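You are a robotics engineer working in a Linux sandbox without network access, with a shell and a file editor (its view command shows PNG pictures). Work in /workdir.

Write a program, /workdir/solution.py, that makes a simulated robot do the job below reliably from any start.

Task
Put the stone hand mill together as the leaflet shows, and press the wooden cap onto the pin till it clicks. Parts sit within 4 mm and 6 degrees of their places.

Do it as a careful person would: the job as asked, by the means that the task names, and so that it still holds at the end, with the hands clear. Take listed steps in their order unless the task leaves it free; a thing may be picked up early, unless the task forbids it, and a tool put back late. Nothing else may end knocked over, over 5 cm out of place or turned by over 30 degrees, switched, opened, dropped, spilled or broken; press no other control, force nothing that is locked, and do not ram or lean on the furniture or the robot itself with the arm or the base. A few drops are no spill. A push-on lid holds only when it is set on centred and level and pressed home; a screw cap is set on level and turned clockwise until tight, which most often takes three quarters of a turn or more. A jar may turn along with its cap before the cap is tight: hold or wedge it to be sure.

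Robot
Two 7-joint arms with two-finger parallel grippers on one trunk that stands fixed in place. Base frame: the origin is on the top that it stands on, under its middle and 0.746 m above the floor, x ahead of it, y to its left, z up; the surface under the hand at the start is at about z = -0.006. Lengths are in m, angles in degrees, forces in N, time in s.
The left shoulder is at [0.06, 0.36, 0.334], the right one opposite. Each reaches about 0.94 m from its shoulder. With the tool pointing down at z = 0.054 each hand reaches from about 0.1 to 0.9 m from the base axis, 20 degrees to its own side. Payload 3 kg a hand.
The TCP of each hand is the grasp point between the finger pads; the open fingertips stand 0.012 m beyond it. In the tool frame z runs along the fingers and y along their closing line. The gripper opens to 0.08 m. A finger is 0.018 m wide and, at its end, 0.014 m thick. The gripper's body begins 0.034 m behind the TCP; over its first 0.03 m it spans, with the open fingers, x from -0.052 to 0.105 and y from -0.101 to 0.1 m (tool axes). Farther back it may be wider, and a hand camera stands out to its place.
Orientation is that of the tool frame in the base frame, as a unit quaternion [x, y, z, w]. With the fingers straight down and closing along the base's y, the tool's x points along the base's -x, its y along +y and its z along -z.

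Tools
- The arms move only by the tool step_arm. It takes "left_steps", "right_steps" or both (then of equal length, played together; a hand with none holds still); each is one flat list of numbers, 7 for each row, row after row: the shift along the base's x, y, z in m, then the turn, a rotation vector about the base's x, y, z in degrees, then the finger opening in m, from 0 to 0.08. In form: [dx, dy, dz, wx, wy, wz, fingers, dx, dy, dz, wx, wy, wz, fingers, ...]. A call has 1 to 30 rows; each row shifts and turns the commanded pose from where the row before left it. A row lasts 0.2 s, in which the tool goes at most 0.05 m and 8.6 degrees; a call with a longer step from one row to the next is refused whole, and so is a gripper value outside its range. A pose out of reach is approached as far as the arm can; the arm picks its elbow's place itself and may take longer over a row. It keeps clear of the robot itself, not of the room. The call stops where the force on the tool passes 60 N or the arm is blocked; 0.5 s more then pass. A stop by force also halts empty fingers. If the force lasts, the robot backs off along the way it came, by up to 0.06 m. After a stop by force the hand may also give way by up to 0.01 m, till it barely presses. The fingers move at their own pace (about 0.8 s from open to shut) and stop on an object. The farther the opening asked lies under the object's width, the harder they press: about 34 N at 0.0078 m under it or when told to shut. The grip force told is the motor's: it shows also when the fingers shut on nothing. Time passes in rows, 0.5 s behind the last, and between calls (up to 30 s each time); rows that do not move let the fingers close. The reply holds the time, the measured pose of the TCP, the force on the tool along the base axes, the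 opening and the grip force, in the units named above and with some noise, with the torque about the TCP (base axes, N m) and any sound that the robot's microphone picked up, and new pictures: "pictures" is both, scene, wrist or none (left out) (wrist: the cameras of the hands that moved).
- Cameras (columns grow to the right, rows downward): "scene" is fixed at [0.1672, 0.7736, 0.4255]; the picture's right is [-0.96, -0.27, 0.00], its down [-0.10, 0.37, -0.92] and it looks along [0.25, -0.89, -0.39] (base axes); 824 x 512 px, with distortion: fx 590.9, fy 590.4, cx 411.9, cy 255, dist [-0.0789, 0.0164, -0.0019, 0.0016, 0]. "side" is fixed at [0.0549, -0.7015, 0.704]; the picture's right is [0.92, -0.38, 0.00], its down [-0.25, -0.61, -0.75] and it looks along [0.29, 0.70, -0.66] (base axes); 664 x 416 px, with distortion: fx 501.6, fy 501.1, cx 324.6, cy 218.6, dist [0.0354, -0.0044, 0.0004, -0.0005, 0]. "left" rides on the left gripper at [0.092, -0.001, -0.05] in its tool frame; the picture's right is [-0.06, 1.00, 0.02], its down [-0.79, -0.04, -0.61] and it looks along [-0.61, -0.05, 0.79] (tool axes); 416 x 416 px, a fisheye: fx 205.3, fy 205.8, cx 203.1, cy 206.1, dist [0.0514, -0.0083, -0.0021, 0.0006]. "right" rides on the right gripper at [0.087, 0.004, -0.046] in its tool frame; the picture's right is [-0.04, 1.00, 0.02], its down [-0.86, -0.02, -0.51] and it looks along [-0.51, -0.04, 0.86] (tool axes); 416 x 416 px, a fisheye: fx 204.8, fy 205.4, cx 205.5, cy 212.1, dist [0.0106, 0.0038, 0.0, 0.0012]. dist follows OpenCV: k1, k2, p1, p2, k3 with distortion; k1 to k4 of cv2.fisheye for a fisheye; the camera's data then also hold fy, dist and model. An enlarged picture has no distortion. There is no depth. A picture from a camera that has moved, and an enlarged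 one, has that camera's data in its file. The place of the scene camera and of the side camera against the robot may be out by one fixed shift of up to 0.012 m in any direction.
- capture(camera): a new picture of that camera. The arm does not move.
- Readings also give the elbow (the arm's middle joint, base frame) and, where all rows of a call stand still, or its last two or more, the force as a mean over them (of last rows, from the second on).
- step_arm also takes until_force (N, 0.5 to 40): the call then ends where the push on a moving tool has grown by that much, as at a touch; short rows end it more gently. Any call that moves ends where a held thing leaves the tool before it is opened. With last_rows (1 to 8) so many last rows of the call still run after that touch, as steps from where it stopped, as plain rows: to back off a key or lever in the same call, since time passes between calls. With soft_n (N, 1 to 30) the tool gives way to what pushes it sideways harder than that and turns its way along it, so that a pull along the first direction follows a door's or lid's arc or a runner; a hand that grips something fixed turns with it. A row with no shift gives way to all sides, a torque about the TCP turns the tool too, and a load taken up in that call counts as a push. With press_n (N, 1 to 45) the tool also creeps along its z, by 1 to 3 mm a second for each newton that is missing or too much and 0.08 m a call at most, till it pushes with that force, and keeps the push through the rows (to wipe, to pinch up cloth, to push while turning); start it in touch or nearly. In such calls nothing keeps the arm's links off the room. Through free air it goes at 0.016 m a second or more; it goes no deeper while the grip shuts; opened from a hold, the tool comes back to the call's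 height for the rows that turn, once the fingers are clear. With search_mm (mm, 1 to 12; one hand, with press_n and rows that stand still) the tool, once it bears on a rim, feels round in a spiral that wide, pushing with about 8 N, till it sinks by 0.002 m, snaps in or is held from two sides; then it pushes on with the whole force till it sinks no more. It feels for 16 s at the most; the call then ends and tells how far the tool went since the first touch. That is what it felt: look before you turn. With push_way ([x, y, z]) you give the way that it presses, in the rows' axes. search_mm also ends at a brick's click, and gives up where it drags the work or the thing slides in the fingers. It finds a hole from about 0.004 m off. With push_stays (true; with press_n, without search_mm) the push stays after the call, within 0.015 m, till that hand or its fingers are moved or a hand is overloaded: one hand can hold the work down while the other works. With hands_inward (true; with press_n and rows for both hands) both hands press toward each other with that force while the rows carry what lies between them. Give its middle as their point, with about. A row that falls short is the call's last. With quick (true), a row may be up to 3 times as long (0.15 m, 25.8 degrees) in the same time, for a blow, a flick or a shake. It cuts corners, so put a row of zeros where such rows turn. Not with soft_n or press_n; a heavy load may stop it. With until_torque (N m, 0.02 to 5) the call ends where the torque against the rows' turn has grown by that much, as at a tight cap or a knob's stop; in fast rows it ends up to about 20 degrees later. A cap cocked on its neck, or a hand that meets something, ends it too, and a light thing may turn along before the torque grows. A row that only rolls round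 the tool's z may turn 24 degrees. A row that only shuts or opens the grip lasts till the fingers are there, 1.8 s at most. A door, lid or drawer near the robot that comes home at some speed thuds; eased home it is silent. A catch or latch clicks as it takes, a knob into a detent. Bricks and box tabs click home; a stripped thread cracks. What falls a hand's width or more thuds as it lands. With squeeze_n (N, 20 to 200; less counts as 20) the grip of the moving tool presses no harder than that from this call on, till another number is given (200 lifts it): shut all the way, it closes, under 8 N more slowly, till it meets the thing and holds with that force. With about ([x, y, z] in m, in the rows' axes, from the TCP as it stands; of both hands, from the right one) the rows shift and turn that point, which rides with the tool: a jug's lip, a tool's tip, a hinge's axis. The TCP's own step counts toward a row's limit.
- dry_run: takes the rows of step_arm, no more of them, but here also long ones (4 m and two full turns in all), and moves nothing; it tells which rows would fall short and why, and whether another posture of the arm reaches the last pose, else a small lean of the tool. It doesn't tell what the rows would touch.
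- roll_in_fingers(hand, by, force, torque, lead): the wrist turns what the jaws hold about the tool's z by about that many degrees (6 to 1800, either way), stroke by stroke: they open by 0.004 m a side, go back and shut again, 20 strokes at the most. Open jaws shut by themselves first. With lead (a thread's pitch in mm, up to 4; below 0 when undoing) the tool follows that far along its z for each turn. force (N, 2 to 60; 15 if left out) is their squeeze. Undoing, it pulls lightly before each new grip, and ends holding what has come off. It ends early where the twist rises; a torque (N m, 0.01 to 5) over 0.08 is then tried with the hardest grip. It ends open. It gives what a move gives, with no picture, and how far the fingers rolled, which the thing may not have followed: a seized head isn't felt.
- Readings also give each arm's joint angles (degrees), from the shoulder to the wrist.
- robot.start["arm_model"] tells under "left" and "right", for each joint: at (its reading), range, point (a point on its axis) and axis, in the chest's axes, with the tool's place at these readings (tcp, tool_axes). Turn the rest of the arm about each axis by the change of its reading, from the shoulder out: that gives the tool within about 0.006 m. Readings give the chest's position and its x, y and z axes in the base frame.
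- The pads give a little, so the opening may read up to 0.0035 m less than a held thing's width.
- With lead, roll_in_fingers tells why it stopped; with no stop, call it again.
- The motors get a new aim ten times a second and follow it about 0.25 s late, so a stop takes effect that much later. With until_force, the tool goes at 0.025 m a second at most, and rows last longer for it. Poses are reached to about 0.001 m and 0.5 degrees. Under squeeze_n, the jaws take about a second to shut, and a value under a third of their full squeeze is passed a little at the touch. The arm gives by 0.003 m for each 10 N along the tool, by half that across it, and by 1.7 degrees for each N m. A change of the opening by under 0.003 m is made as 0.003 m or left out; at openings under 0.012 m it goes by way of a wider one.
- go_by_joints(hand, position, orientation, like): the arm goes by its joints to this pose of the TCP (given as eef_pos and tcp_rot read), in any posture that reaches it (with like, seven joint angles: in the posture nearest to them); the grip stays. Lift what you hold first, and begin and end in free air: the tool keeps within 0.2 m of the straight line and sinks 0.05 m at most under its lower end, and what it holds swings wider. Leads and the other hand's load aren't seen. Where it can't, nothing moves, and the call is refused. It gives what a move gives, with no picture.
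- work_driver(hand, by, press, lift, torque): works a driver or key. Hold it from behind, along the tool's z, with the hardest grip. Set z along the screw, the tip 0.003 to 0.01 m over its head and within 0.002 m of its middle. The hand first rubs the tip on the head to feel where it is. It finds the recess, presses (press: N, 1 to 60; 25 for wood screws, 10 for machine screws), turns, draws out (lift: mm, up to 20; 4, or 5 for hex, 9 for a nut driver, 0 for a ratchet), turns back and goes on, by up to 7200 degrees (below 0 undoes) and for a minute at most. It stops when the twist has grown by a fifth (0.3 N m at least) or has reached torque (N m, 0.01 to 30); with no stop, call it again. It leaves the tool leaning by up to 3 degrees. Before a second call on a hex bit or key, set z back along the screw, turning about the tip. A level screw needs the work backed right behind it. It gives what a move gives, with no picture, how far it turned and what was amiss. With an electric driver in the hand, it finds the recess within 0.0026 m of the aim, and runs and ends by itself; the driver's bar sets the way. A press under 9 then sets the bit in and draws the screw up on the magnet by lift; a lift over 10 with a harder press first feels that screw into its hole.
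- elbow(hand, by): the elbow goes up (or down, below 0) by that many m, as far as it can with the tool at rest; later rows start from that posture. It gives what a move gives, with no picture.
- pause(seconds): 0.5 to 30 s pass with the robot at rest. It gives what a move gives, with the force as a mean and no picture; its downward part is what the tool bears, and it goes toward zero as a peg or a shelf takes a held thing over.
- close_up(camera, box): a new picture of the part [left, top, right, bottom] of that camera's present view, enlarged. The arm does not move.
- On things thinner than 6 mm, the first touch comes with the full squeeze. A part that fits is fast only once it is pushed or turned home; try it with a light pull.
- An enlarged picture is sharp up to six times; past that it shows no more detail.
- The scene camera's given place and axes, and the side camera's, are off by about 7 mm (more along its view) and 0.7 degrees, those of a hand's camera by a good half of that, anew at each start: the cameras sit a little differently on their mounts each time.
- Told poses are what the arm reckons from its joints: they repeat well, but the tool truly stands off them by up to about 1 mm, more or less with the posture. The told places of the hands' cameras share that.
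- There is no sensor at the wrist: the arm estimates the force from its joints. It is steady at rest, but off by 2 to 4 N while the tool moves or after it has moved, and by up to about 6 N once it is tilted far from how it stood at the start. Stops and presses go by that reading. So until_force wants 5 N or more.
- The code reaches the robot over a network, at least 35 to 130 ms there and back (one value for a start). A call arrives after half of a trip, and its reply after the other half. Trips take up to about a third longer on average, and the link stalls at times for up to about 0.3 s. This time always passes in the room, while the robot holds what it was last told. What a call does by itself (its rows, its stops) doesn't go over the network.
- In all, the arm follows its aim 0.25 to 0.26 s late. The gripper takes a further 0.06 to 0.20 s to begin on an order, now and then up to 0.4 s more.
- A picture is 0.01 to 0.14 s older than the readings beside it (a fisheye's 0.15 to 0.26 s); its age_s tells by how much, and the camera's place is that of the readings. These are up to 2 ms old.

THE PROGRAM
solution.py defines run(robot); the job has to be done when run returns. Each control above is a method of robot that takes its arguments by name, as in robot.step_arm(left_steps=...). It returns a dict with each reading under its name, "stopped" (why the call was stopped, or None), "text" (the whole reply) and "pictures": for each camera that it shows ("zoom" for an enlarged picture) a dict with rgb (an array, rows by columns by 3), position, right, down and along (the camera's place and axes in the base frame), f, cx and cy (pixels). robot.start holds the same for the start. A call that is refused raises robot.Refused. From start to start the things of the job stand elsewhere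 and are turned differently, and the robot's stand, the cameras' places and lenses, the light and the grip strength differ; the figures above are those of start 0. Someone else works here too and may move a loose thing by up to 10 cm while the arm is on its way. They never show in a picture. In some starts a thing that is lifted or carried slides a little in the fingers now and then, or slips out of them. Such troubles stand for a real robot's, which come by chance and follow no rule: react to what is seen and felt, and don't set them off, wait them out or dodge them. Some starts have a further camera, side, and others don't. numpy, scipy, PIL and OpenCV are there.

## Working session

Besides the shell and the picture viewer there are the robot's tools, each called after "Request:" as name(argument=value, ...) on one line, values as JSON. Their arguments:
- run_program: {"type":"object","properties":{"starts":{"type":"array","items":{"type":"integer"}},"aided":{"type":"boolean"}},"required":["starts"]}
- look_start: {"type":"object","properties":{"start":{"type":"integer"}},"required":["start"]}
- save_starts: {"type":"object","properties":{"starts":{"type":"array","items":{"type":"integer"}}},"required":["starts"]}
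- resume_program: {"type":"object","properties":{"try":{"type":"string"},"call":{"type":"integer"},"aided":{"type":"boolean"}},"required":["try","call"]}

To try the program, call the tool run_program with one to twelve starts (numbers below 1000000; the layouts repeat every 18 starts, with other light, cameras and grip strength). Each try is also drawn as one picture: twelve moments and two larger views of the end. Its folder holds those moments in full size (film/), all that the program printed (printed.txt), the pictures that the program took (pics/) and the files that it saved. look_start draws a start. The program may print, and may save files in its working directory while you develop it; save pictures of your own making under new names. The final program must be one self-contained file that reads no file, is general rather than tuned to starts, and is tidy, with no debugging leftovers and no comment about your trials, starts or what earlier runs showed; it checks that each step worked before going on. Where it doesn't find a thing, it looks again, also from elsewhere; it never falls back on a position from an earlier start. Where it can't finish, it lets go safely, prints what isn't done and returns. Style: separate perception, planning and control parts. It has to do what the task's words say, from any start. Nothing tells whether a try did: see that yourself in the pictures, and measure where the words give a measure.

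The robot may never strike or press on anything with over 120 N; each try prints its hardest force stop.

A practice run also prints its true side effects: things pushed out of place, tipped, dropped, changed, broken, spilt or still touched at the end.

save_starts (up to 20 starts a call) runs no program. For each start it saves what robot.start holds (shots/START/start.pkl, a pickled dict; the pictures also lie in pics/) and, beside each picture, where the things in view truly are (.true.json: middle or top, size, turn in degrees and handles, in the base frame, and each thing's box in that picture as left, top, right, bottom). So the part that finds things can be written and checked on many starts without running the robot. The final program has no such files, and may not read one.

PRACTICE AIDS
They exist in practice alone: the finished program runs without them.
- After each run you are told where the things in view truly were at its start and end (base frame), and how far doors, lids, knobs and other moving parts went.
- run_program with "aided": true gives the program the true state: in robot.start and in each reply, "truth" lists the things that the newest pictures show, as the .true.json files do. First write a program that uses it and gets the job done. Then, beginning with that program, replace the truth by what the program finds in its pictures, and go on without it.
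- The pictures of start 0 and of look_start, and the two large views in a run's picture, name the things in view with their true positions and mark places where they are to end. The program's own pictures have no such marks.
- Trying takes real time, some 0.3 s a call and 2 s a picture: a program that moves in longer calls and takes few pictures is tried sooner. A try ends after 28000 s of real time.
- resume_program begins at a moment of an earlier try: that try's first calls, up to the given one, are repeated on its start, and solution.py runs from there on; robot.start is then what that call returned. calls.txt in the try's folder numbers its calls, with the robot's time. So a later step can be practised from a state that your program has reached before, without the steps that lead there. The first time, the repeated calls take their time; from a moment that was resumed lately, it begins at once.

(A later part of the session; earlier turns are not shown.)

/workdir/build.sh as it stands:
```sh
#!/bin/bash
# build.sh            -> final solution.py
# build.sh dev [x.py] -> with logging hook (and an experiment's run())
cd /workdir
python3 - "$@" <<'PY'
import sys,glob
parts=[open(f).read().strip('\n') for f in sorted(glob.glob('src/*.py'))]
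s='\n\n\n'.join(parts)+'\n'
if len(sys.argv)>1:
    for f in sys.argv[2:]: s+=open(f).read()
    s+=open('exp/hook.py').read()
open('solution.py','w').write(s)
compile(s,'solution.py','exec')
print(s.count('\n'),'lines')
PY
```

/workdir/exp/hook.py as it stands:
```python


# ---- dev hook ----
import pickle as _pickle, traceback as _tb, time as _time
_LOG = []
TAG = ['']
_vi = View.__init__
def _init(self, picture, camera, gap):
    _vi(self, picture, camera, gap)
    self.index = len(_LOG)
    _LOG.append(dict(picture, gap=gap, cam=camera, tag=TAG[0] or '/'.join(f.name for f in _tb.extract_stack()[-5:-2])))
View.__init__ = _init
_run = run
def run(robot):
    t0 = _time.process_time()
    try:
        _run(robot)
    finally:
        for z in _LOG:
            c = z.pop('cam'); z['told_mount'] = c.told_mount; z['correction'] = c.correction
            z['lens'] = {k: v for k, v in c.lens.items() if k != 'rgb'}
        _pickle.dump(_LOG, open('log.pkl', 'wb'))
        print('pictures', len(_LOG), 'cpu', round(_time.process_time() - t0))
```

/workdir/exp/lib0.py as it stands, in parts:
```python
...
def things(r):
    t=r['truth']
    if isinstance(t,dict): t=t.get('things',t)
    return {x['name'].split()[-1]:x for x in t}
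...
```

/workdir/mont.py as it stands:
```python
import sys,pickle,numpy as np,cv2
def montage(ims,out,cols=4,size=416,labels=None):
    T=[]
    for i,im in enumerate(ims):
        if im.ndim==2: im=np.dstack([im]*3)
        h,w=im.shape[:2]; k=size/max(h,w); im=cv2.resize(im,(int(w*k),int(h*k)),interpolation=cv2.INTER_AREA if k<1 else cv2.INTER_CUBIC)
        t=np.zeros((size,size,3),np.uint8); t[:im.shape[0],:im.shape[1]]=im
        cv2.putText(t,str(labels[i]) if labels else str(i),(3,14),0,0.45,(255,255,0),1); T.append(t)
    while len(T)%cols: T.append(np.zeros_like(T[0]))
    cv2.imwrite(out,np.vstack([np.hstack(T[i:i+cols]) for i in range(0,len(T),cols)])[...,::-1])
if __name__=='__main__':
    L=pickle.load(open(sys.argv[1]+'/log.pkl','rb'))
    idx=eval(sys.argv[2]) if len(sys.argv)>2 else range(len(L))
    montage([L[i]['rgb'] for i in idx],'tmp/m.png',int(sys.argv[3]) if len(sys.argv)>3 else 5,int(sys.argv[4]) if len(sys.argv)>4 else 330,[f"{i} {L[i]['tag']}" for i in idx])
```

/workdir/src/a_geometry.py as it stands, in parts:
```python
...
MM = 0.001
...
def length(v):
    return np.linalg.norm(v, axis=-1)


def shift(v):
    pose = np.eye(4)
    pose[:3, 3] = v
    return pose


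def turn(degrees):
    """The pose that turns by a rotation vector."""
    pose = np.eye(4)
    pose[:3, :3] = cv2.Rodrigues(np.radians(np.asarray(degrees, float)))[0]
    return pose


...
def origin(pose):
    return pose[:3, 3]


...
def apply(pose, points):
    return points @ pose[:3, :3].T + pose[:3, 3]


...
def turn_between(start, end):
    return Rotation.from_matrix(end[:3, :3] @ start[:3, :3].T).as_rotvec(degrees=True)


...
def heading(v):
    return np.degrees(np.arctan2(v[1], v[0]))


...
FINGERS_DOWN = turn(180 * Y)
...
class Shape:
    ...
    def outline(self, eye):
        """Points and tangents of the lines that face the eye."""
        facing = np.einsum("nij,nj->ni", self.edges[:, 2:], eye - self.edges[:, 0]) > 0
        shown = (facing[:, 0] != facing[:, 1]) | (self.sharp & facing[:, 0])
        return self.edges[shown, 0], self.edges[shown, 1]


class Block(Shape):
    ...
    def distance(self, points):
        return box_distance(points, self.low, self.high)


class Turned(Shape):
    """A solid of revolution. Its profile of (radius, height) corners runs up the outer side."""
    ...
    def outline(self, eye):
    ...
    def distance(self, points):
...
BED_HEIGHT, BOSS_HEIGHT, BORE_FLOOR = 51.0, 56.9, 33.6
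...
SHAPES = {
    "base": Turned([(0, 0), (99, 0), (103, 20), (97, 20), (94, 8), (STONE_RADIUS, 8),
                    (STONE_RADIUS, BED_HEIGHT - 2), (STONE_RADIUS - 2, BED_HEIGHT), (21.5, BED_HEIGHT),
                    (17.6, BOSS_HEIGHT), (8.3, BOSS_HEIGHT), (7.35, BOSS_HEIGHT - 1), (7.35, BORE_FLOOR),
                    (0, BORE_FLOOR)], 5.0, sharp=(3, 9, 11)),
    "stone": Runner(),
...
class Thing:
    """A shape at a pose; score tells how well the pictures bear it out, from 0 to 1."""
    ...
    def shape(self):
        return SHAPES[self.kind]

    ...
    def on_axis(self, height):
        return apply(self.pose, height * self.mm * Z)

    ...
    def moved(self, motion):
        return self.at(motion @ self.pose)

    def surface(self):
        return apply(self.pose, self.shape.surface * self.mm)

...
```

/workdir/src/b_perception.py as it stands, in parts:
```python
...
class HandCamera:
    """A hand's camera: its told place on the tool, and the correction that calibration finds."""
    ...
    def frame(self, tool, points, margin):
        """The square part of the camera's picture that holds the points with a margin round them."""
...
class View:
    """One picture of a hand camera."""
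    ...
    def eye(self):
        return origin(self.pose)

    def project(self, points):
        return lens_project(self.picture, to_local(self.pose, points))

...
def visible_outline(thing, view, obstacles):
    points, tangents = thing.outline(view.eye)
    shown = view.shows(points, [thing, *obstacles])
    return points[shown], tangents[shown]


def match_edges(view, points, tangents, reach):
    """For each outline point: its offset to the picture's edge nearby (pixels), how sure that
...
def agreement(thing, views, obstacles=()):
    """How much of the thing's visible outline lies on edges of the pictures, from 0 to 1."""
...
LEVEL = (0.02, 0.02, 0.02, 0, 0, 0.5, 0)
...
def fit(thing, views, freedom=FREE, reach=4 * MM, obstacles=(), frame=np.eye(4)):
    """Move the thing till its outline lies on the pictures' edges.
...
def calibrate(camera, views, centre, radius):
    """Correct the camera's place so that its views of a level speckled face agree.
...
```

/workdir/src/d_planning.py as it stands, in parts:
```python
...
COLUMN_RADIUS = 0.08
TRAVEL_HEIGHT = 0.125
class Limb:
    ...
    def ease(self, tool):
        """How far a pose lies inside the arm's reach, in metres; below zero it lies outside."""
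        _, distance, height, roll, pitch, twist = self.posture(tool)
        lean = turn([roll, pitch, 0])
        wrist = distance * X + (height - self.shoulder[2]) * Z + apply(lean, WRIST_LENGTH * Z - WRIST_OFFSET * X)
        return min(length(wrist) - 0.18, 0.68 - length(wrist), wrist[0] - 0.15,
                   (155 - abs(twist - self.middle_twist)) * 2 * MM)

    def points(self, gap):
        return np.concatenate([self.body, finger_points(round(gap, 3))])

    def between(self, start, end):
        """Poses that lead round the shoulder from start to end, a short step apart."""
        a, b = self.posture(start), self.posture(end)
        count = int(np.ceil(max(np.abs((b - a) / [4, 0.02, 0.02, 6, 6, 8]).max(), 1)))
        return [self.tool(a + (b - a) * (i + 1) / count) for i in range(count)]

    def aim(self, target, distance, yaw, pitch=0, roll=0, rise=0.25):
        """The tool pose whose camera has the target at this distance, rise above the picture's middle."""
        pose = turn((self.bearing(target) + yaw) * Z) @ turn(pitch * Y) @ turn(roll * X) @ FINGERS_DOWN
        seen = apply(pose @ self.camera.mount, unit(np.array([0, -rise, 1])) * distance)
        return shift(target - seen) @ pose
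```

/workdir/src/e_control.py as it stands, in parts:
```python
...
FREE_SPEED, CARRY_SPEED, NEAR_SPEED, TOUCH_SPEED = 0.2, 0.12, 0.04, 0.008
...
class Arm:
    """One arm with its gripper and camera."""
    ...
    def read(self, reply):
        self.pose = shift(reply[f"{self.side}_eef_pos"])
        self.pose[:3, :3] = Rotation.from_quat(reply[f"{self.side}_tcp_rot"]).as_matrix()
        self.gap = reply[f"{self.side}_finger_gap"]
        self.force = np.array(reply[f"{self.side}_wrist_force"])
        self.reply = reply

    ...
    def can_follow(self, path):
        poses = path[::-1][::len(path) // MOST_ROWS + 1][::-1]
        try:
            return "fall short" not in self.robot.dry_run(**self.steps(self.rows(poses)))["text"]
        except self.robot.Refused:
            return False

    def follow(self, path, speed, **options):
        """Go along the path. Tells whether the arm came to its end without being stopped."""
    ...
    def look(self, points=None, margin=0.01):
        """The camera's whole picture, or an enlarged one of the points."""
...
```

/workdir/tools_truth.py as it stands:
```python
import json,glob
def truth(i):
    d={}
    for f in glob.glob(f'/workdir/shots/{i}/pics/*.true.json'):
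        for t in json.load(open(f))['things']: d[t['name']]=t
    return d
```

View /workdir/tmp/m.png

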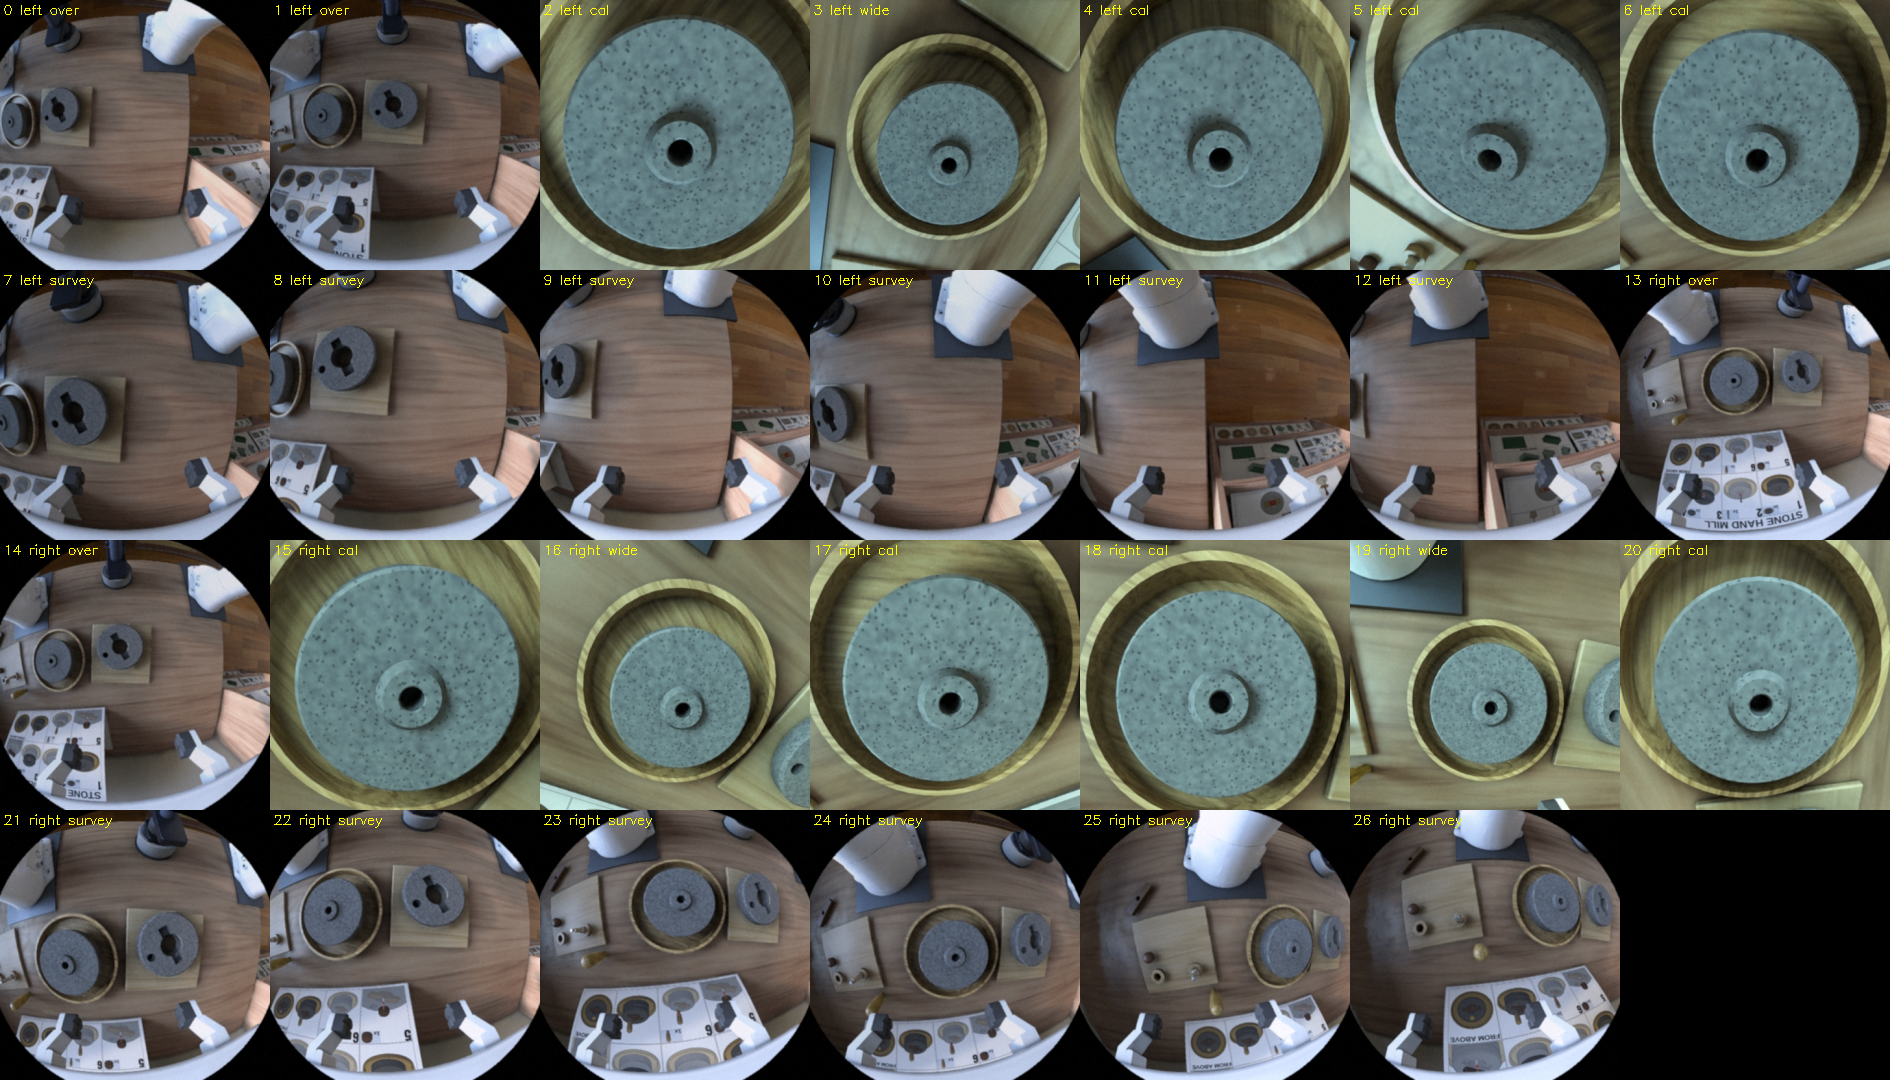

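```bash
cd /workdir && cat >> src/d_planning.py <<'EOF'


class Scene:
    """What is known of the table and the things on it."""

    def __init__(self, shoulders):
        self.columns = np.array([*shoulders, np.mean(shoulders, 0) - 0.06 * X])[:, :2]
        self.things = {}
        self.table, self.scale = 0.0, 1.0

    def others(self, *names):
        return [thing for name, thing in self.things.items() if name not in names]

    def clearance(self, points, *ignored, enough=0.03):
        """The least distance from the points to the table, the robot's columns and the things."""
        least = min(enough, points[:, 2].min() - self.table,
                    length(points[:, None, :2] - self.columns).min() - COLUMN_RADIUS)
        for thing in self.others(*ignored):
            near = points[length(points - thing.middle) < thing.extent + least]
            least = thing.distance(near).min(initial=least)
        return least


def route(scene, limb, start, goal, points):
    """A path that rises, crosses above the things and sinks to the goal; None if there is none.

    points are those of the hand and its load, in the tool frame."""
    direct = limb.between(start, goal)
    overhang = max(pose[2, 3] - apply(pose, points)[:, 2].min() for pose in [start, *direct])
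    floors = [*scene.table + TRAVEL_HEIGHT + overhang + np.arange(0, 0.25, 0.025)]
    if length((apply(goal, points) - apply(start, points))[:, :2]).max() < 0.03:
        return direct
    for floor in floors:
        up, down = (shift(max(floor - pose[2, 3], 0) * Z) @ pose for pose in (start, goal))
        across = limb.between(up, down)
        if all(scene.clearance(apply(pose, points)) > 0.012 for pose in across):
            return [*limb.between(start, up), *across, *limb.between(down, goal)]
    return None
EOF
cat > exp/aid.py <<'EOF'


NAMES = dict(base='base', millstone='stone', pin='pin', bridge='bridge', cap='cap', handle='handle', leaflet='leaflet')
def true_scene(robot, arms):
    sc = Scene([a.limb.shoulder for a in arms])
    T = {t['name'].split()[-1]: t for t in robot.start['truth']}
    sc.table = T['base']['foot_top_z'][0]; sc.scale = T['base']['size'][0] / 0.206
    for n, k in NAMES.items():
        if n not in T: continue
        t = T[n]
        if k == 'leaflet':
            sc.things[k] = Thing(k, shift([*t['centre'][:2], sc.table]) @ turn((t['yaw'] + 90) * Z) @ shift(-0.0965 * X))
        else:
            sc.things[k] = Thing(k, shift([*t['centre'][:2], t['foot_top_z'][0]]) @ turn(t['yaw'] * Z), sc.scale)
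    return sc
def go(sc, arm, pose):
    if arm.limb.ease(pose) < 0 or sc.clearance(apply(pose, arm.limb.points(arm.gap))) < 0.015: return False
    path = route(sc, arm.limb, arm.pose, pose, arm.limb.points(arm.gap))
    if path is None or not arm.can_follow(path): return False
    arm.follow(path, FREE_SPEED)
    e = length(origin(arm.pose) - origin(pose))
    if e > 0.003 or arm.reply['stopped']: print('off', arm.side, TAG[0], round(e, 4), arm.reply['stopped'])
    return True
def overhead(arm, x, y, z, pitch):
    pose = turn(pitch * Y) @ FINGERS_DOWN
    return shift(np.array([x, y, z]) - origin(pose @ arm.camera.mount)) @ pose
def park(sc, a): go(sc, a, shift([0.44, 0.38 * np.sign(a.limb.shoulder[1]), 0.58]) @ FINGERS_DOWN) or print('no park')
EOF
cat > exp/e7.py <<'EOF'


def run(robot):
    L, R = Arm(robot, 'left'), Arm(robot, 'right')
    sc = true_scene(robot, (L, R))
    for a in (L, R):
        a.follow([shift((0.42 - a.pose[2, 3]) * Z) @ a.pose], FREE_SPEED)
    park(sc, L)
    a = R
    base = sc.things['base'].on_axis(BED_HEIGHT)
    TAG[0] = 'cal'
    for yaw, pitch, roll, dist in [(0,0,0,0.25),(-80,0,0,0.15),(-25,20,0,0.17),(0,-15,20,0.19),(25,-15,-20,0.19),(70,0,0,0.15),(120,0,0,0.15)]:
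        if go(sc, a, a.limb.aim(base, dist, yaw, pitch, roll)): a.look(base[None], 0.075)
    for k in ('base', 'stone', 'pin', 'cap', 'bridge', 'handle'):
        t = sc.things[k]; TAG[0] = k; n = 0
        for yaw, pitch, roll in [(-70,-20,0),(-20,-35,0),(0,20,0),(0,0,40),(20,0,-40),(70,-25,0),(120,-30,0),(170,-35,0)]:
            for dist in (0.15, 0.19, 0.24, 0.3):
                if dist > 2.2 * t.extent and go(sc, a, a.limb.aim(t.middle, dist, yaw, pitch, roll)):
                    a.look(t.surface(), 0.006); n += 1
                    if k == 'base': a.look(base[None], 0.026)
                    if k == 'pin': a.look(t.on_axis(56)[None], 0.012)
                    break
        print(k, n)
EOF
./build.sh dev exp/aid.py exp/e7.py; python3 -c "
from tools_truth import truth
for i in range(18):
    T=truth(i); print(i,[(k.split()[-1],v['centre'][:2],v['tilt']) for k,v in T.items() if k.split()[-1] in('base','pin','cap','bridge','handle')])"
```

```text
928 lines
0 [('base', [0.261, -0.005], 0), ('pin', [0.331, -0.197], 0), ('bridge', [0.407, -0.369], 0), ('handle', [0.267, -0.362], 0), ('cap', [0.423, -0.252], 0)]
1 [('base', [0.354, 0.097], 0), ('pin', [0.352, -0.1], 0), ('bridge', [0.427, -0.206], 8), ('handle', [0.25, -0.26], 0), ('cap', [0.191, -0.253], 0)]
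2 [('base', [0.313, 0.055], 0), ('pin', [0.342, -0.153], 0), ('bridge', [0.218, -0.122], 0), ('handle', [0.295, -0.314], 0), ('cap', [0.18, -0.175], 0)]
3 [('base', [0.247, 0.014], 0), ('pin', [0.346, -0.182], 0), ('bridge', [0.238, -0.354], 11), ('handle', [0.394, -0.202], 0), ('cap', [0.399, -0.316], 0)]
4 [('base', [0.278, 0.12], 0), ('pin', [0.279, -0.118], 0), ('bridge', [0.144, -0.076], 8), ('handle', [0.224, -0.274], 0), ('cap', [0.324, -0.164], 0)]
5 [('base', [0.276, 0.0], 0), ('pin', [0.331, -0.194], 0), ('bridge', [0.407, -0.352], 90), ('handle', [0.42, -0.226], 0), ('cap', [0.345, -0.364], 0)]
6 [('base', [0.351, -0.027], 0), ('pin', [0.375, -0.245], 0), ('bridge', [0.249, -0.388], 31), ('handle', [0.435, -0.235], 0), ('cap', [0.217, -0.265], 0)]
7 [('base', [0.263, 0.066], 0), ('pin', [0.278, -0.128], 0), ('bridge', [0.348, -0.101], 90), ('handle', [0.237, -0.306], 0), ('cap', [0.176, -0.109], 0)]
8 [('base', [0.355, -0.033], 0), ('pin', [0.404, -0.229], 0), ('bridge', [0.326, -0.417], 0), ('handle', [0.279, -0.252], 0), ('cap', [0.235, -0.361], 0)]
9 [('base', [0.318, -0.003], 0), ('pin', [0.367, -0.19], 0), ('bridge', [0.252, -0.366], 0), ('handle', [0.394, -0.211], 0), ('cap', [0.363, -0.377], 0)]
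10 [('base', [0.312, -0.088], 0), ('pin', [0.363, -0.265], 0), ('bridge', [0.316, -0.463], 0), ('handle', [0.177, -0.259], 86), ('cap', [0.387, -0.323], 0)]
11 [('base', [0.294, 0.01], 0), ('pin', [0.416, -0.241], 0), ('bridge', [0.42, -0.405], 15), ('handle', [0.356, -0.317], 0), ('cap', [0.199, -0.291], 0)]
12 [('base', [0.32, 0.05], 0), ('pin', [0.375, -0.118], 0), ('bridge', [0.476, -0.179], 0), ('handle', [0.261, -0.315], 86), ('cap', [0.436, -0.287], 0)]
13 [('base', [0.264, 0.031], 0), ('pin', [0.308, -0.198], 0), ('bridge', [0.378, -0.175], 31), ('handle', [0.352, -0.286], 0), ('cap', [0.131, -0.239], 0)]
14 [('base', [0.284, 0.018], 0), ('pin', [0.301, -0.179], 0), ('bridge', [0.164, -0.209], 8), ('handle', [0.42, -0.173], 0), ('cap', [0.34, -0.21], 0)]
15 [('base', [0.318, 0.037], 0), ('pin', [0.336, -0.158], 0), ('bridge', [0.22, -0.158], 0), ('handle', [0.247, -0.315], 0), ('cap', [0.295, -0.125], 0)]
16 [('base', [0.324, 0.065], 0), ('pin', [0.368, -0.123], 0), ('bridge', [0.235, -0.188], 11), ('handle', [0.333, -0.296], 0), ('cap', [0.409, -0.083], 0)]
17 [('base', [0.28, -0.225], 0), ('pin', [0.309, -0.447], 0), ('bridge', [0.131, -0.567], 0), ('handle', [0.374, -0.412], 0), ('cap', [0.271, -0.552], 0)]
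```

Request:
run_program(starts=[18,9,23], aided=true)

```text
start 18: the program ran to its end; ended at 174 s after 134 calls; force stops 0; side effects: none; picture: runs/010_start18/film.png
truly, at the start (base frame, m): stone mill base middle [0.261, -0.005, 0.023], turned -85.0 degrees; steel pivot pin middle [0.331, -0.197, 0.036], turned 139.0 degrees; upper millstone middle [0.307, 0.229, 0.019], turned 143.0 degrees; wooden bridge middle [0.407, -0.369, 0.003], turned -65.0 degrees; wooden mill handle middle [0.267, -0.362, 0.039], turned 145.0 degrees; wooden pin cap middle [0.423, -0.252, 0.005], turned -35.0 degrees; hand mill leaflet middle [0.569, -0.028, 0.127], turned -86.0 degrees; beech socket board middle [0.289, -0.243, 0.006], turned -87.0 degrees
truly, at the end (base frame, m): stone mill base middle [0.261, -0.005, 0.023], turned -85.0 degrees; steel pivot pin middle [0.331, -0.197, 0.036], turned 139.0 degrees; upper millstone middle [0.307, 0.229, 0.019], turned 143.0 degrees; wooden bridge middle [0.407, -0.369, 0.003], turned -65.0 degrees; wooden mill handle middle [0.267, -0.362, 0.039], turned 145.0 degrees; wooden pin cap middle [0.423, -0.252, 0.005], turned -35.0 degrees; beech socket board middle [0.289, -0.243, 0.006], turned -87.0 degrees
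base 5
stone 2
pin 6
cap 6
off right bridge 0.025 None
bridge 7
off right handle 0.0275 stopped in row 7 (right hand): the arm was blocked (forearm on something outside); the commanded pose is now the measured one
handle 5
pictures 48 cpu 1

start 9: the program ran to its end; ended at 184 s after 141 calls; force stops 0; side effects: none; picture: runs/010_start9/film.png
truly, at the start (base frame, m): stone mill base middle [0.318, -0.003, 0.024], turned -79.0 degrees; steel pivot pin middle [0.367, -0.19, 0.039], turned 170.0 degrees; upper millstone middle [0.304, 0.253, 0.019], turned 149.0 degrees; wooden bridge middle [0.252, -0.366, 0.003], turned -167.0 degrees; wooden mill handle middle [0.394, -0.211, 0.053], turned -43.0 degrees; wooden pin cap middle [0.363, -0.377, 0.005], turned -162.0 degrees; hand mill leaflet middle [0.6, -0.007, 0.126], turned -91.0 degrees; beech socket board middle [0.315, -0.234, 0.006], turned -94.0 degrees; square beech board middle [0.282, 0.261, -0.002], turned -111.0 degrees
truly, at the end (base frame, m): stone mill base middle [0.318, -0.003, 0.024], turned -79.0 degrees; steel pivot pin middle [0.367, -0.19, 0.039], turned 170.0 degrees; upper millstone middle [0.304, 0.253, 0.019], turned 149.0 degrees; wooden bridge middle [0.252, -0.366, 0.003], turned -167.0 degrees; wooden mill handle middle [0.394, -0.211, 0.053], turned -43.0 degrees; wooden pin cap middle [0.363, -0.377, 0.005], turned -162.0 degrees; beech socket board middle [0.315, -0.234, 0.006], turned -94.0 degrees; hand mill leaflet middle [0.6, -0.007, 0.126], turned -91.0 degrees
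base 4
stone 3
pin 7
cap 7
bridge 5
handle 7
pictures 51 cpu 1

start 23: the program ran to its end; ended at 184 s after 136 calls; force stops 0; side effects: none; picture: runs/010_start23/film.png
truly, at the start (base frame, m): stone mill base middle [0.276, 0.0, 0.028], turned -98.0 degrees; steel pivot pin middle [0.331, -0.194, 0.043], turned 146.0 degrees; upper millstone middle [0.248, 0.266, 0.024], turned 150.0 degrees; wooden bridge middle [0.41, -0.349, 0.008], turned -89.0 degrees; wooden mill handle middle [0.42, -0.226, 0.046], turned 100.0 degrees; wooden pin cap middle [0.345, -0.364, 0.009], turned -66.0 degrees; hand mill leaflet middle [0.53, 0.037, 0.13], turned -83.0 degrees; square beech board middle [0.264, 0.281, 0.002], turned -69.0 degrees; beech socket board middle [0.287, -0.246, 0.01], turned -85.0 degrees
truly, at the end (base frame, m): stone mill base middle [0.276, 0.0, 0.028], turned -98.0 degrees; steel pivot pin middle [0.331, -0.194, 0.043], turned 146.0 degrees; upper millstone middle [0.248, 0.266, 0.024], turned 150.0 degrees; wooden bridge middle [0.41, -0.349, 0.008], turned -89.0 degrees; wooden mill handle middle [0.42, -0.226, 0.046], turned 100.0 degrees; wooden pin cap middle [0.345, -0.364, 0.009], turned -66.0 degrees; beech socket board middle [0.287, -0.246, 0.01], turned -85.0 degrees; hand mill leaflet middle [0.53, 0.037, 0.13], turned -83.0 degrees
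base 4
stone 1
pin 7
off right cap 0.1359 None
cap 7
bridge 7
handle 6
pictures 49 cpu 1
```

```bash
cd /workdir && python3 mont.py runs/010_start9 "range(6,51)" 9 215; cp tmp/m.png tmp/m2.png
```

```text
(no output)
```

View /workdir/tmp/m2.png

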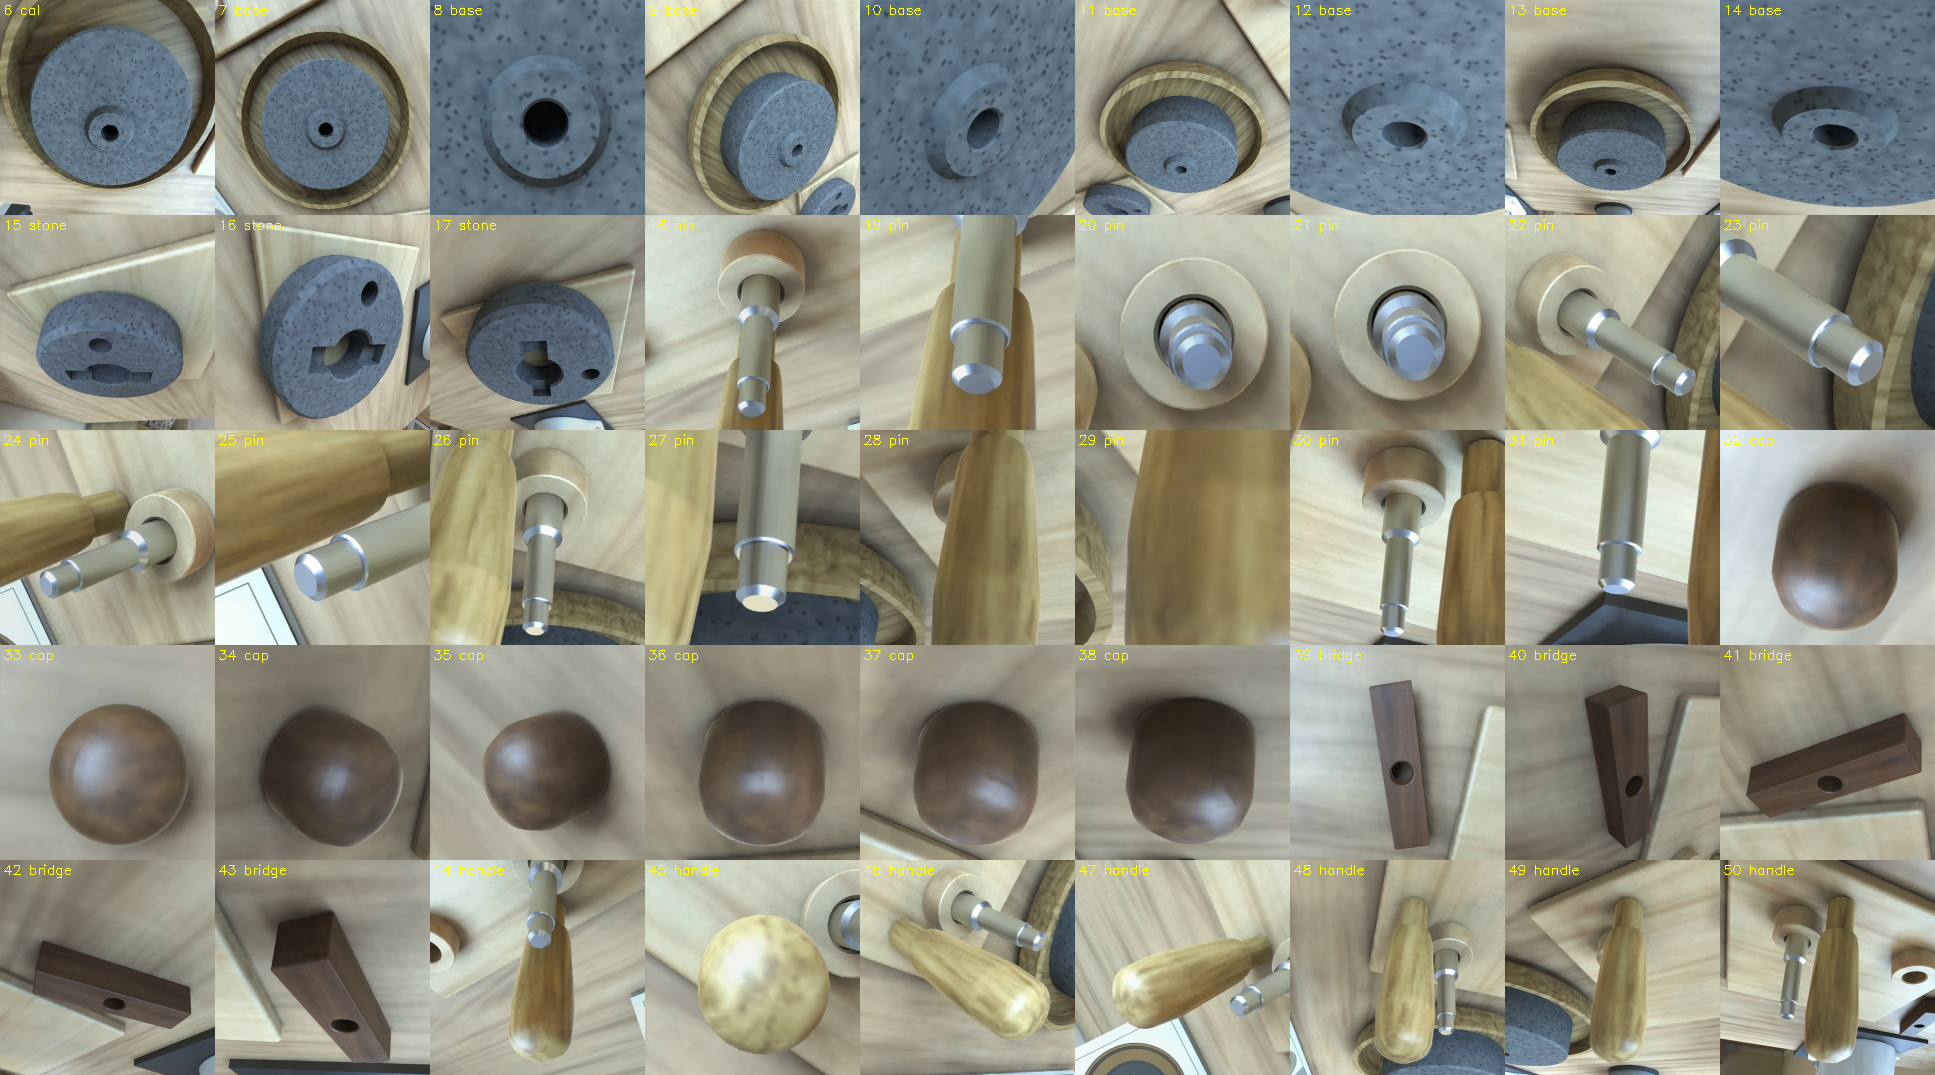

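View /workdir/runs/010_start18/film.png

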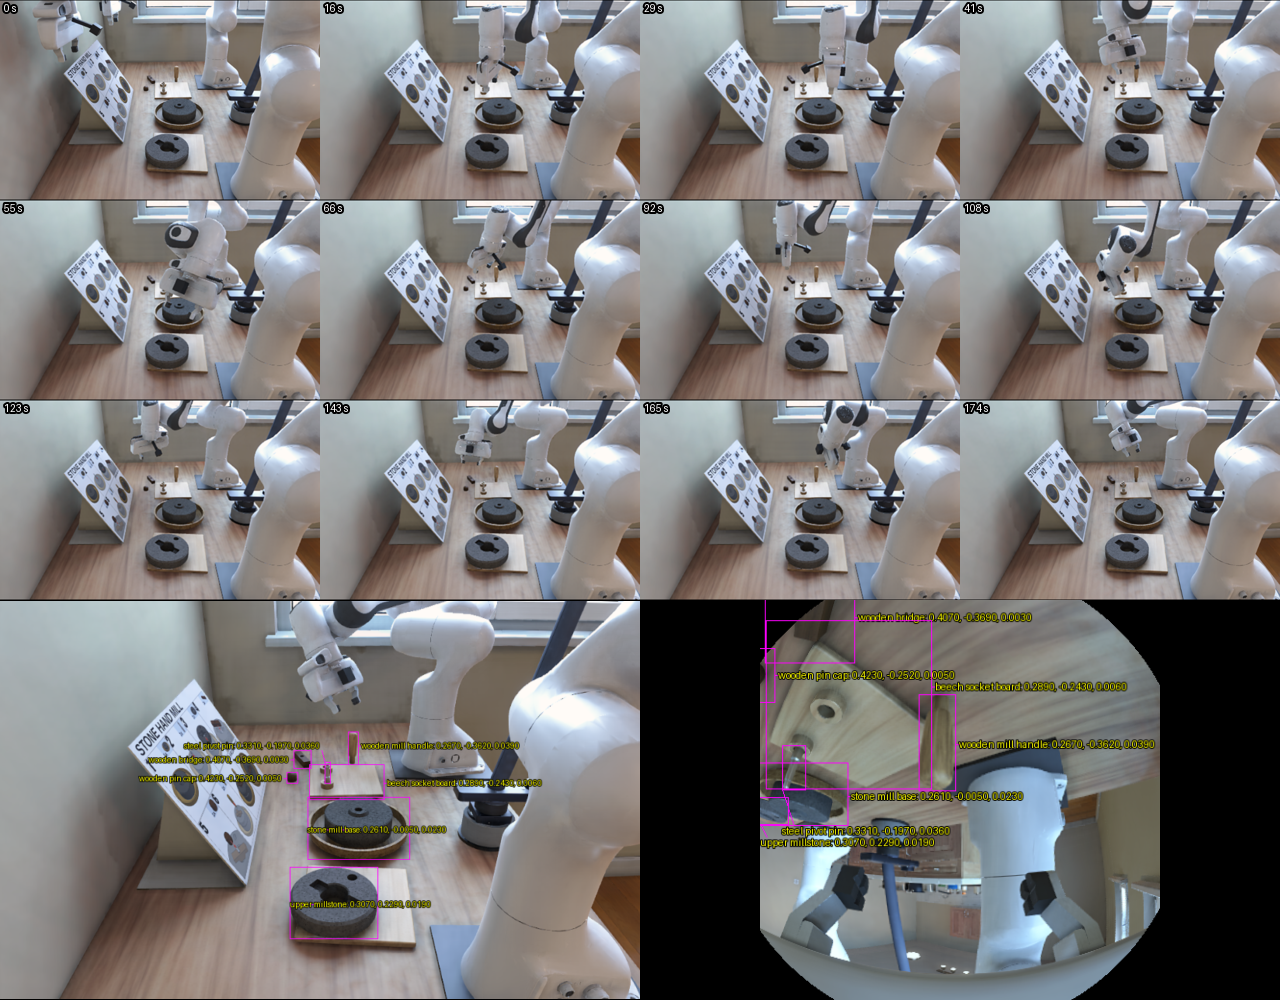

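```bash
cd /workdir && cat > exp/off.py <<'EOF'
import sys,pickle,time,glob; sys.path.insert(0,'/workdir')
exec('\n'.join(open(f).read() for f in sorted(glob.glob('/workdir/src/*.py'))))
from mont import montage
from tools_truth import truth
np.set_printoptions(suppress=True,linewidth=200,precision=4)
def draw(view,things,obs=(),k=2):
    im=view.picture['rgb'].astype(np.float32); im=np.clip(im*(120/np.median(im.mean(2)+1))**0.7,0,255).astype(np.uint8)
    im=cv2.resize(im,None,fx=k,fy=k,interpolation=cv2.INTER_CUBIC)
    for t in things:
        p,_=visible_outline(t,view,[o for o in obs if o is not t])
        for u in view.project(p): cv2.circle(im,tuple(np.round(((u+.5)*k-.5)*8).astype(int)),8,(0,255,0),-1,cv2.LINE_AA,3)
    return im
def desc(t): return 'None' if t is None else f"{t.kind} o={np.round(origin(t.pose)*1e3,1)} mid={np.round(t.middle*1e3,1)} yaw={heading(t.pose[:3,0]):.1f} tilt={t.tilt:.1f} s={t.scale:.4f} score={t.score:.2f}"
def load(run):
    L=pickle.load(open(f'/workdir/runs/{run}/log.pkl','rb')); cams={}; V=[]
    for z in L:
        key=z['told_mount'].tobytes()
        if key not in cams:
            c=HandCamera.__new__(HandCamera); c.lens=dict(z['lens'],rgb=np.zeros((416,416,3))); c.told_mount=z['told_mount']; c.correction=z['correction']; cams[key]=c
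        v=View(z,cams[key],z['gap']); v.tag=z['tag']; V.append(v)
    return V
def tr(i): return {k.split()[-1] if 'board' not in k else k.split()[0]:v for k,v in truth(i%18).items()}
EOF
cat > exp/shape.py <<'EOF'
exec(open('exp/off.py').read())
from scipy.spatial import cKDTree
D={}
for n in (18,9,23):
    V=load(f'010_start{n}'); T=tr(n); s=T['base']['size'][0]/0.206
    cal=[v for v in V if v.tag=='cal']; c=np.array([*T['base']['centre'][:2],T['base']['foot_top_z'][0]+0.051*s])
    h=calibrate(cal[0].camera,cal,c,0.047); print(n,len(cal),h,origin(cal[0].camera.correction)*1e3,turn_between(np.eye(4),cal[0].camera.correction))
    D[n]=(V,T,s*0.98,h)
def bundle(kind,make,p0,sig,reach=(3,2,1.5,1,0.7,0.7),tilt=False,show=None):
    p=np.array(p0,float); SHAPES[kind]=make(p); th={}
    for n,(V,T,s,h) in D.items():
        t=T[{'stone':'millstone'}.get(kind,kind)]
        if t['tilt']>5: continue
        vs=[v for v in V if v.tag==kind or (kind=='base' and v.tag=='cal')]
        a=fit(Thing(kind,shift([*t['centre'][:2],t['foot_top_z'][0]])@turn(t['yaw']*Z),s),vs,LEVEL)
        th[n]=(a,[v for v in vs if agreement(a,[v])>0.2])
    for r in reach:
        rows=[];res=[];W=[];N=len(p); nv=sum(len(vs) for _,vs in th.values()); iv=0
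        shapes=[make(p+0.01*e) for e in np.eye(N)]
        for k,(n,(a,vs)) in enumerate(th.items()):
            for v in vs:
                SHAPES[kind]=make(p)
                P,Tn=visible_outline(a,v,()); off,sure,gain,span=match_edges(v,P,Tn,r*MM)
                J=np.zeros((len(P),N+3*len(th)+3*nv))
                for j in range(N):
                    SHAPES[kind]=shapes[j]; Q,_=a.outline(v.eye); d,i=cKDTree(Q).query(P); J[:,j]=np.where(d<2e-4,((Q[i]-P)*gain).sum(1)/0.01,0)
                J[:,N+3*k:N+3*k+3]=gain*MM; o=N+3*len(th)+3*iv; J[:,o:o+3]=gain*MM; iv+=1
                g=length(gain)*MM; rows.append(J/g[:,None]); res.append(off/g); W.append(sure**2)
        J,e,W=np.vstack(rows),np.concatenate(res),np.concatenate(W); x=np.zeros(J.shape[1])
        pr=np.concatenate([1/np.broadcast_to(sig,N)**2,np.full(3*len(th),1e-3),np.full(3*nv,1/0.15**2)])
        for it in range(6):
            w=W*2/(1+((e-J@x)/(0.4*r))**2)**2
            x=np.linalg.solve((J.T*w)@J+np.diag(pr),(J.T*w)@e-pr*np.concatenate([p-p0,np.zeros(len(x)-N)]))
        p+=x[:N]; SHAPES[kind]=make(p)
        th={n:(a.moved(shift(x[N+3*k:N+3*k+3]*MM)),vs) for k,(n,(a,vs)) in enumerate(th.items())}
    print(kind,np.round(p,2))
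    for n,(a,vs) in th.items(): print('  ',desc(replace(a,score=agreement(a,vs))),'table',round(D[n][3]*1e3-52*D[n][2],2))
    ims=[draw(v,[a]) for n,(a,vs) in th.items() for v in vs]
    return ims
if __name__=='__main__':
    out=[]
    out+=bundle('base',lambda p:Turned([(0,0),(p[0],0),(p[1],p[2]),(p[3],p[2]),(p[4],p[5]),(p[6],p[5]),(p[6],52-p[7]),(p[6]-p[7],52),(p[8],52),(p[9],p[10]),(p[11],p[10]),(7.5,57),(7.5,34.3),(0,34.3)],5.0,sharp=(2,3,4,5,7,8,9,10,11)),[100,105,24,99,96,8,69.6,2,22,18,58,8.5],2,reach=(5,4,3,2,1.5,1,1))[-8::2]
    out+=bundle('pin',lambda p:Turned([(0,0),(6,0),(p[0],1),(p[0],p[1]),(p[2],p[3]),(p[2],p[4]),(p[5],p[6]),(p[5],p[7]),(p[8],65.6),(0,65.6)],1.2,sharp=(3,4,5,6,7,8)),[7,27,5,29,56.6,4,57.1,64.6,3],1,reach=(1.5,1,.7,.7,.5,.5))[2:10:2]
    out+=bundle('cap',lambda p:Turned([(0,0),(p[0],0),(p[1],p[2]),(p[1],p[3]),(p[4],p[5]),(p[6],p[7]),(0,p[7])],1.0),[12,13,2,14,11,19,6,22],1)[:8:2]
    out+=bundle('handle',lambda p:Turned([(0,0),(p[0],0),(p[1],p[2]),(p[1],p[3]),(p[4],p[3]),(p[5],p[6]),(p[7],p[8]),(p[9],p[10]),(p[11],p[12]),(p[13],p[14]),(0,p[14])],1.5),[7,8,1,24,10,12,39,13.5,67,12.5,85,9.7,90,4.6,92],1.5)[:8:2]
    montage(out,'tmp/m.png',4,480)
EOF
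python3 exp/shape.py
```

```text
18 6 0.04492098327876306 [2.2334 0.3749 7.177 ] [0.2633 0.3933 0.1041]
9 7 0.048762856012451936 [-1.1238 -2.3861 -2.2253] [ 0.0871 -0.1166 -0.0345]
23 6 0.052252778223088464 [ 1.587  -2.6341 -1.2722] [ 0.5111  0.2721 -0.4388]
base [100.45 105.06  27.9   98.82  93.96  11.9   69.92   1.85  22.2   18.15  57.18   7.48]
   base o=[261.6  -5.1  -5.7] mid=[261.6  -5.1  22.3] yaw=-85.1 tilt=0.0 s=0.9800 score=0.69 table -6.04
   base o=[317.7  -2.9  -6.8] mid=[317.7  -2.9  23.8] yaw=-79.3 tilt=0.0 s=1.0704 score=0.65 table -6.9
   base o=[276.6  -0.2  -3.1] mid=[276.6  -0.2  27.3] yaw=-98.2 tilt=0.0 s=1.0656 score=0.66 table -3.16
pin [ 6.98 27.96  5.   30.08 56.12  4.01 56.58 64.32  2.78]
   pin o=[ 331.1 -196.6    4.5] mid=[ 331.1 -196.6   36.6] yaw=138.3 tilt=0.0 s=0.9800 score=0.81 table -6.04
   pin o=[ 366.5 -189.4    4. ] mid=[ 366.5 -189.4   39.1] yaw=169.9 tilt=0.0 s=1.0704 score=0.76 table -6.9
   pin o=[ 331.3 -194.3    7.7] mid=[ 331.3 -194.3   42.6] yaw=145.8 tilt=0.0 s=1.0656 score=0.77 table -3.16
cap [12.53 12.93  2.02 14.07 11.13 18.83  6.2  22.06]
   cap o=[ 423.5 -251.6   -5.7] mid=[ 423.5 -251.6    5.1] yaw=-34.1 tilt=0.0 s=0.9800 score=0.86 table -6.04
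   cap o=[ 363.3 -376.9   -6.9] mid=[ 363.3 -376.9    4.9] yaw=-161.9 tilt=0.0 s=1.0704 score=0.86 table -6.9
   cap o=[ 345.4 -363.7   -3.4] mid=[ 345.4 -363.7    8.4] yaw=-66.0 tilt=0.0 s=1.0656 score=0.83 table -3.16
handle [ 7.    7.91 -0.11 24.23 10.66 11.89 38.52 13.34 68.73 12.15 85.41  9.95 89.03  4.69 92.15]
   handle o=[ 266.7 -362.4   -5.5] mid=[ 266.7 -362.4   39.7] yaw=145.4 tilt=0.0 s=0.9800 score=0.80 table -6.04
   handle o=[ 393.1 -210.8    4.2] mid=[ 393.1 -210.8   53.5] yaw=-43.3 tilt=0.0 s=1.0704 score=0.74 table -6.9
   handle o=[ 420.3 -226.1   -2.9] mid=[ 420.3 -226.1   46.2] yaw=99.3 tilt=0.0 s=1.0656 score=0.77 table -3.16
```

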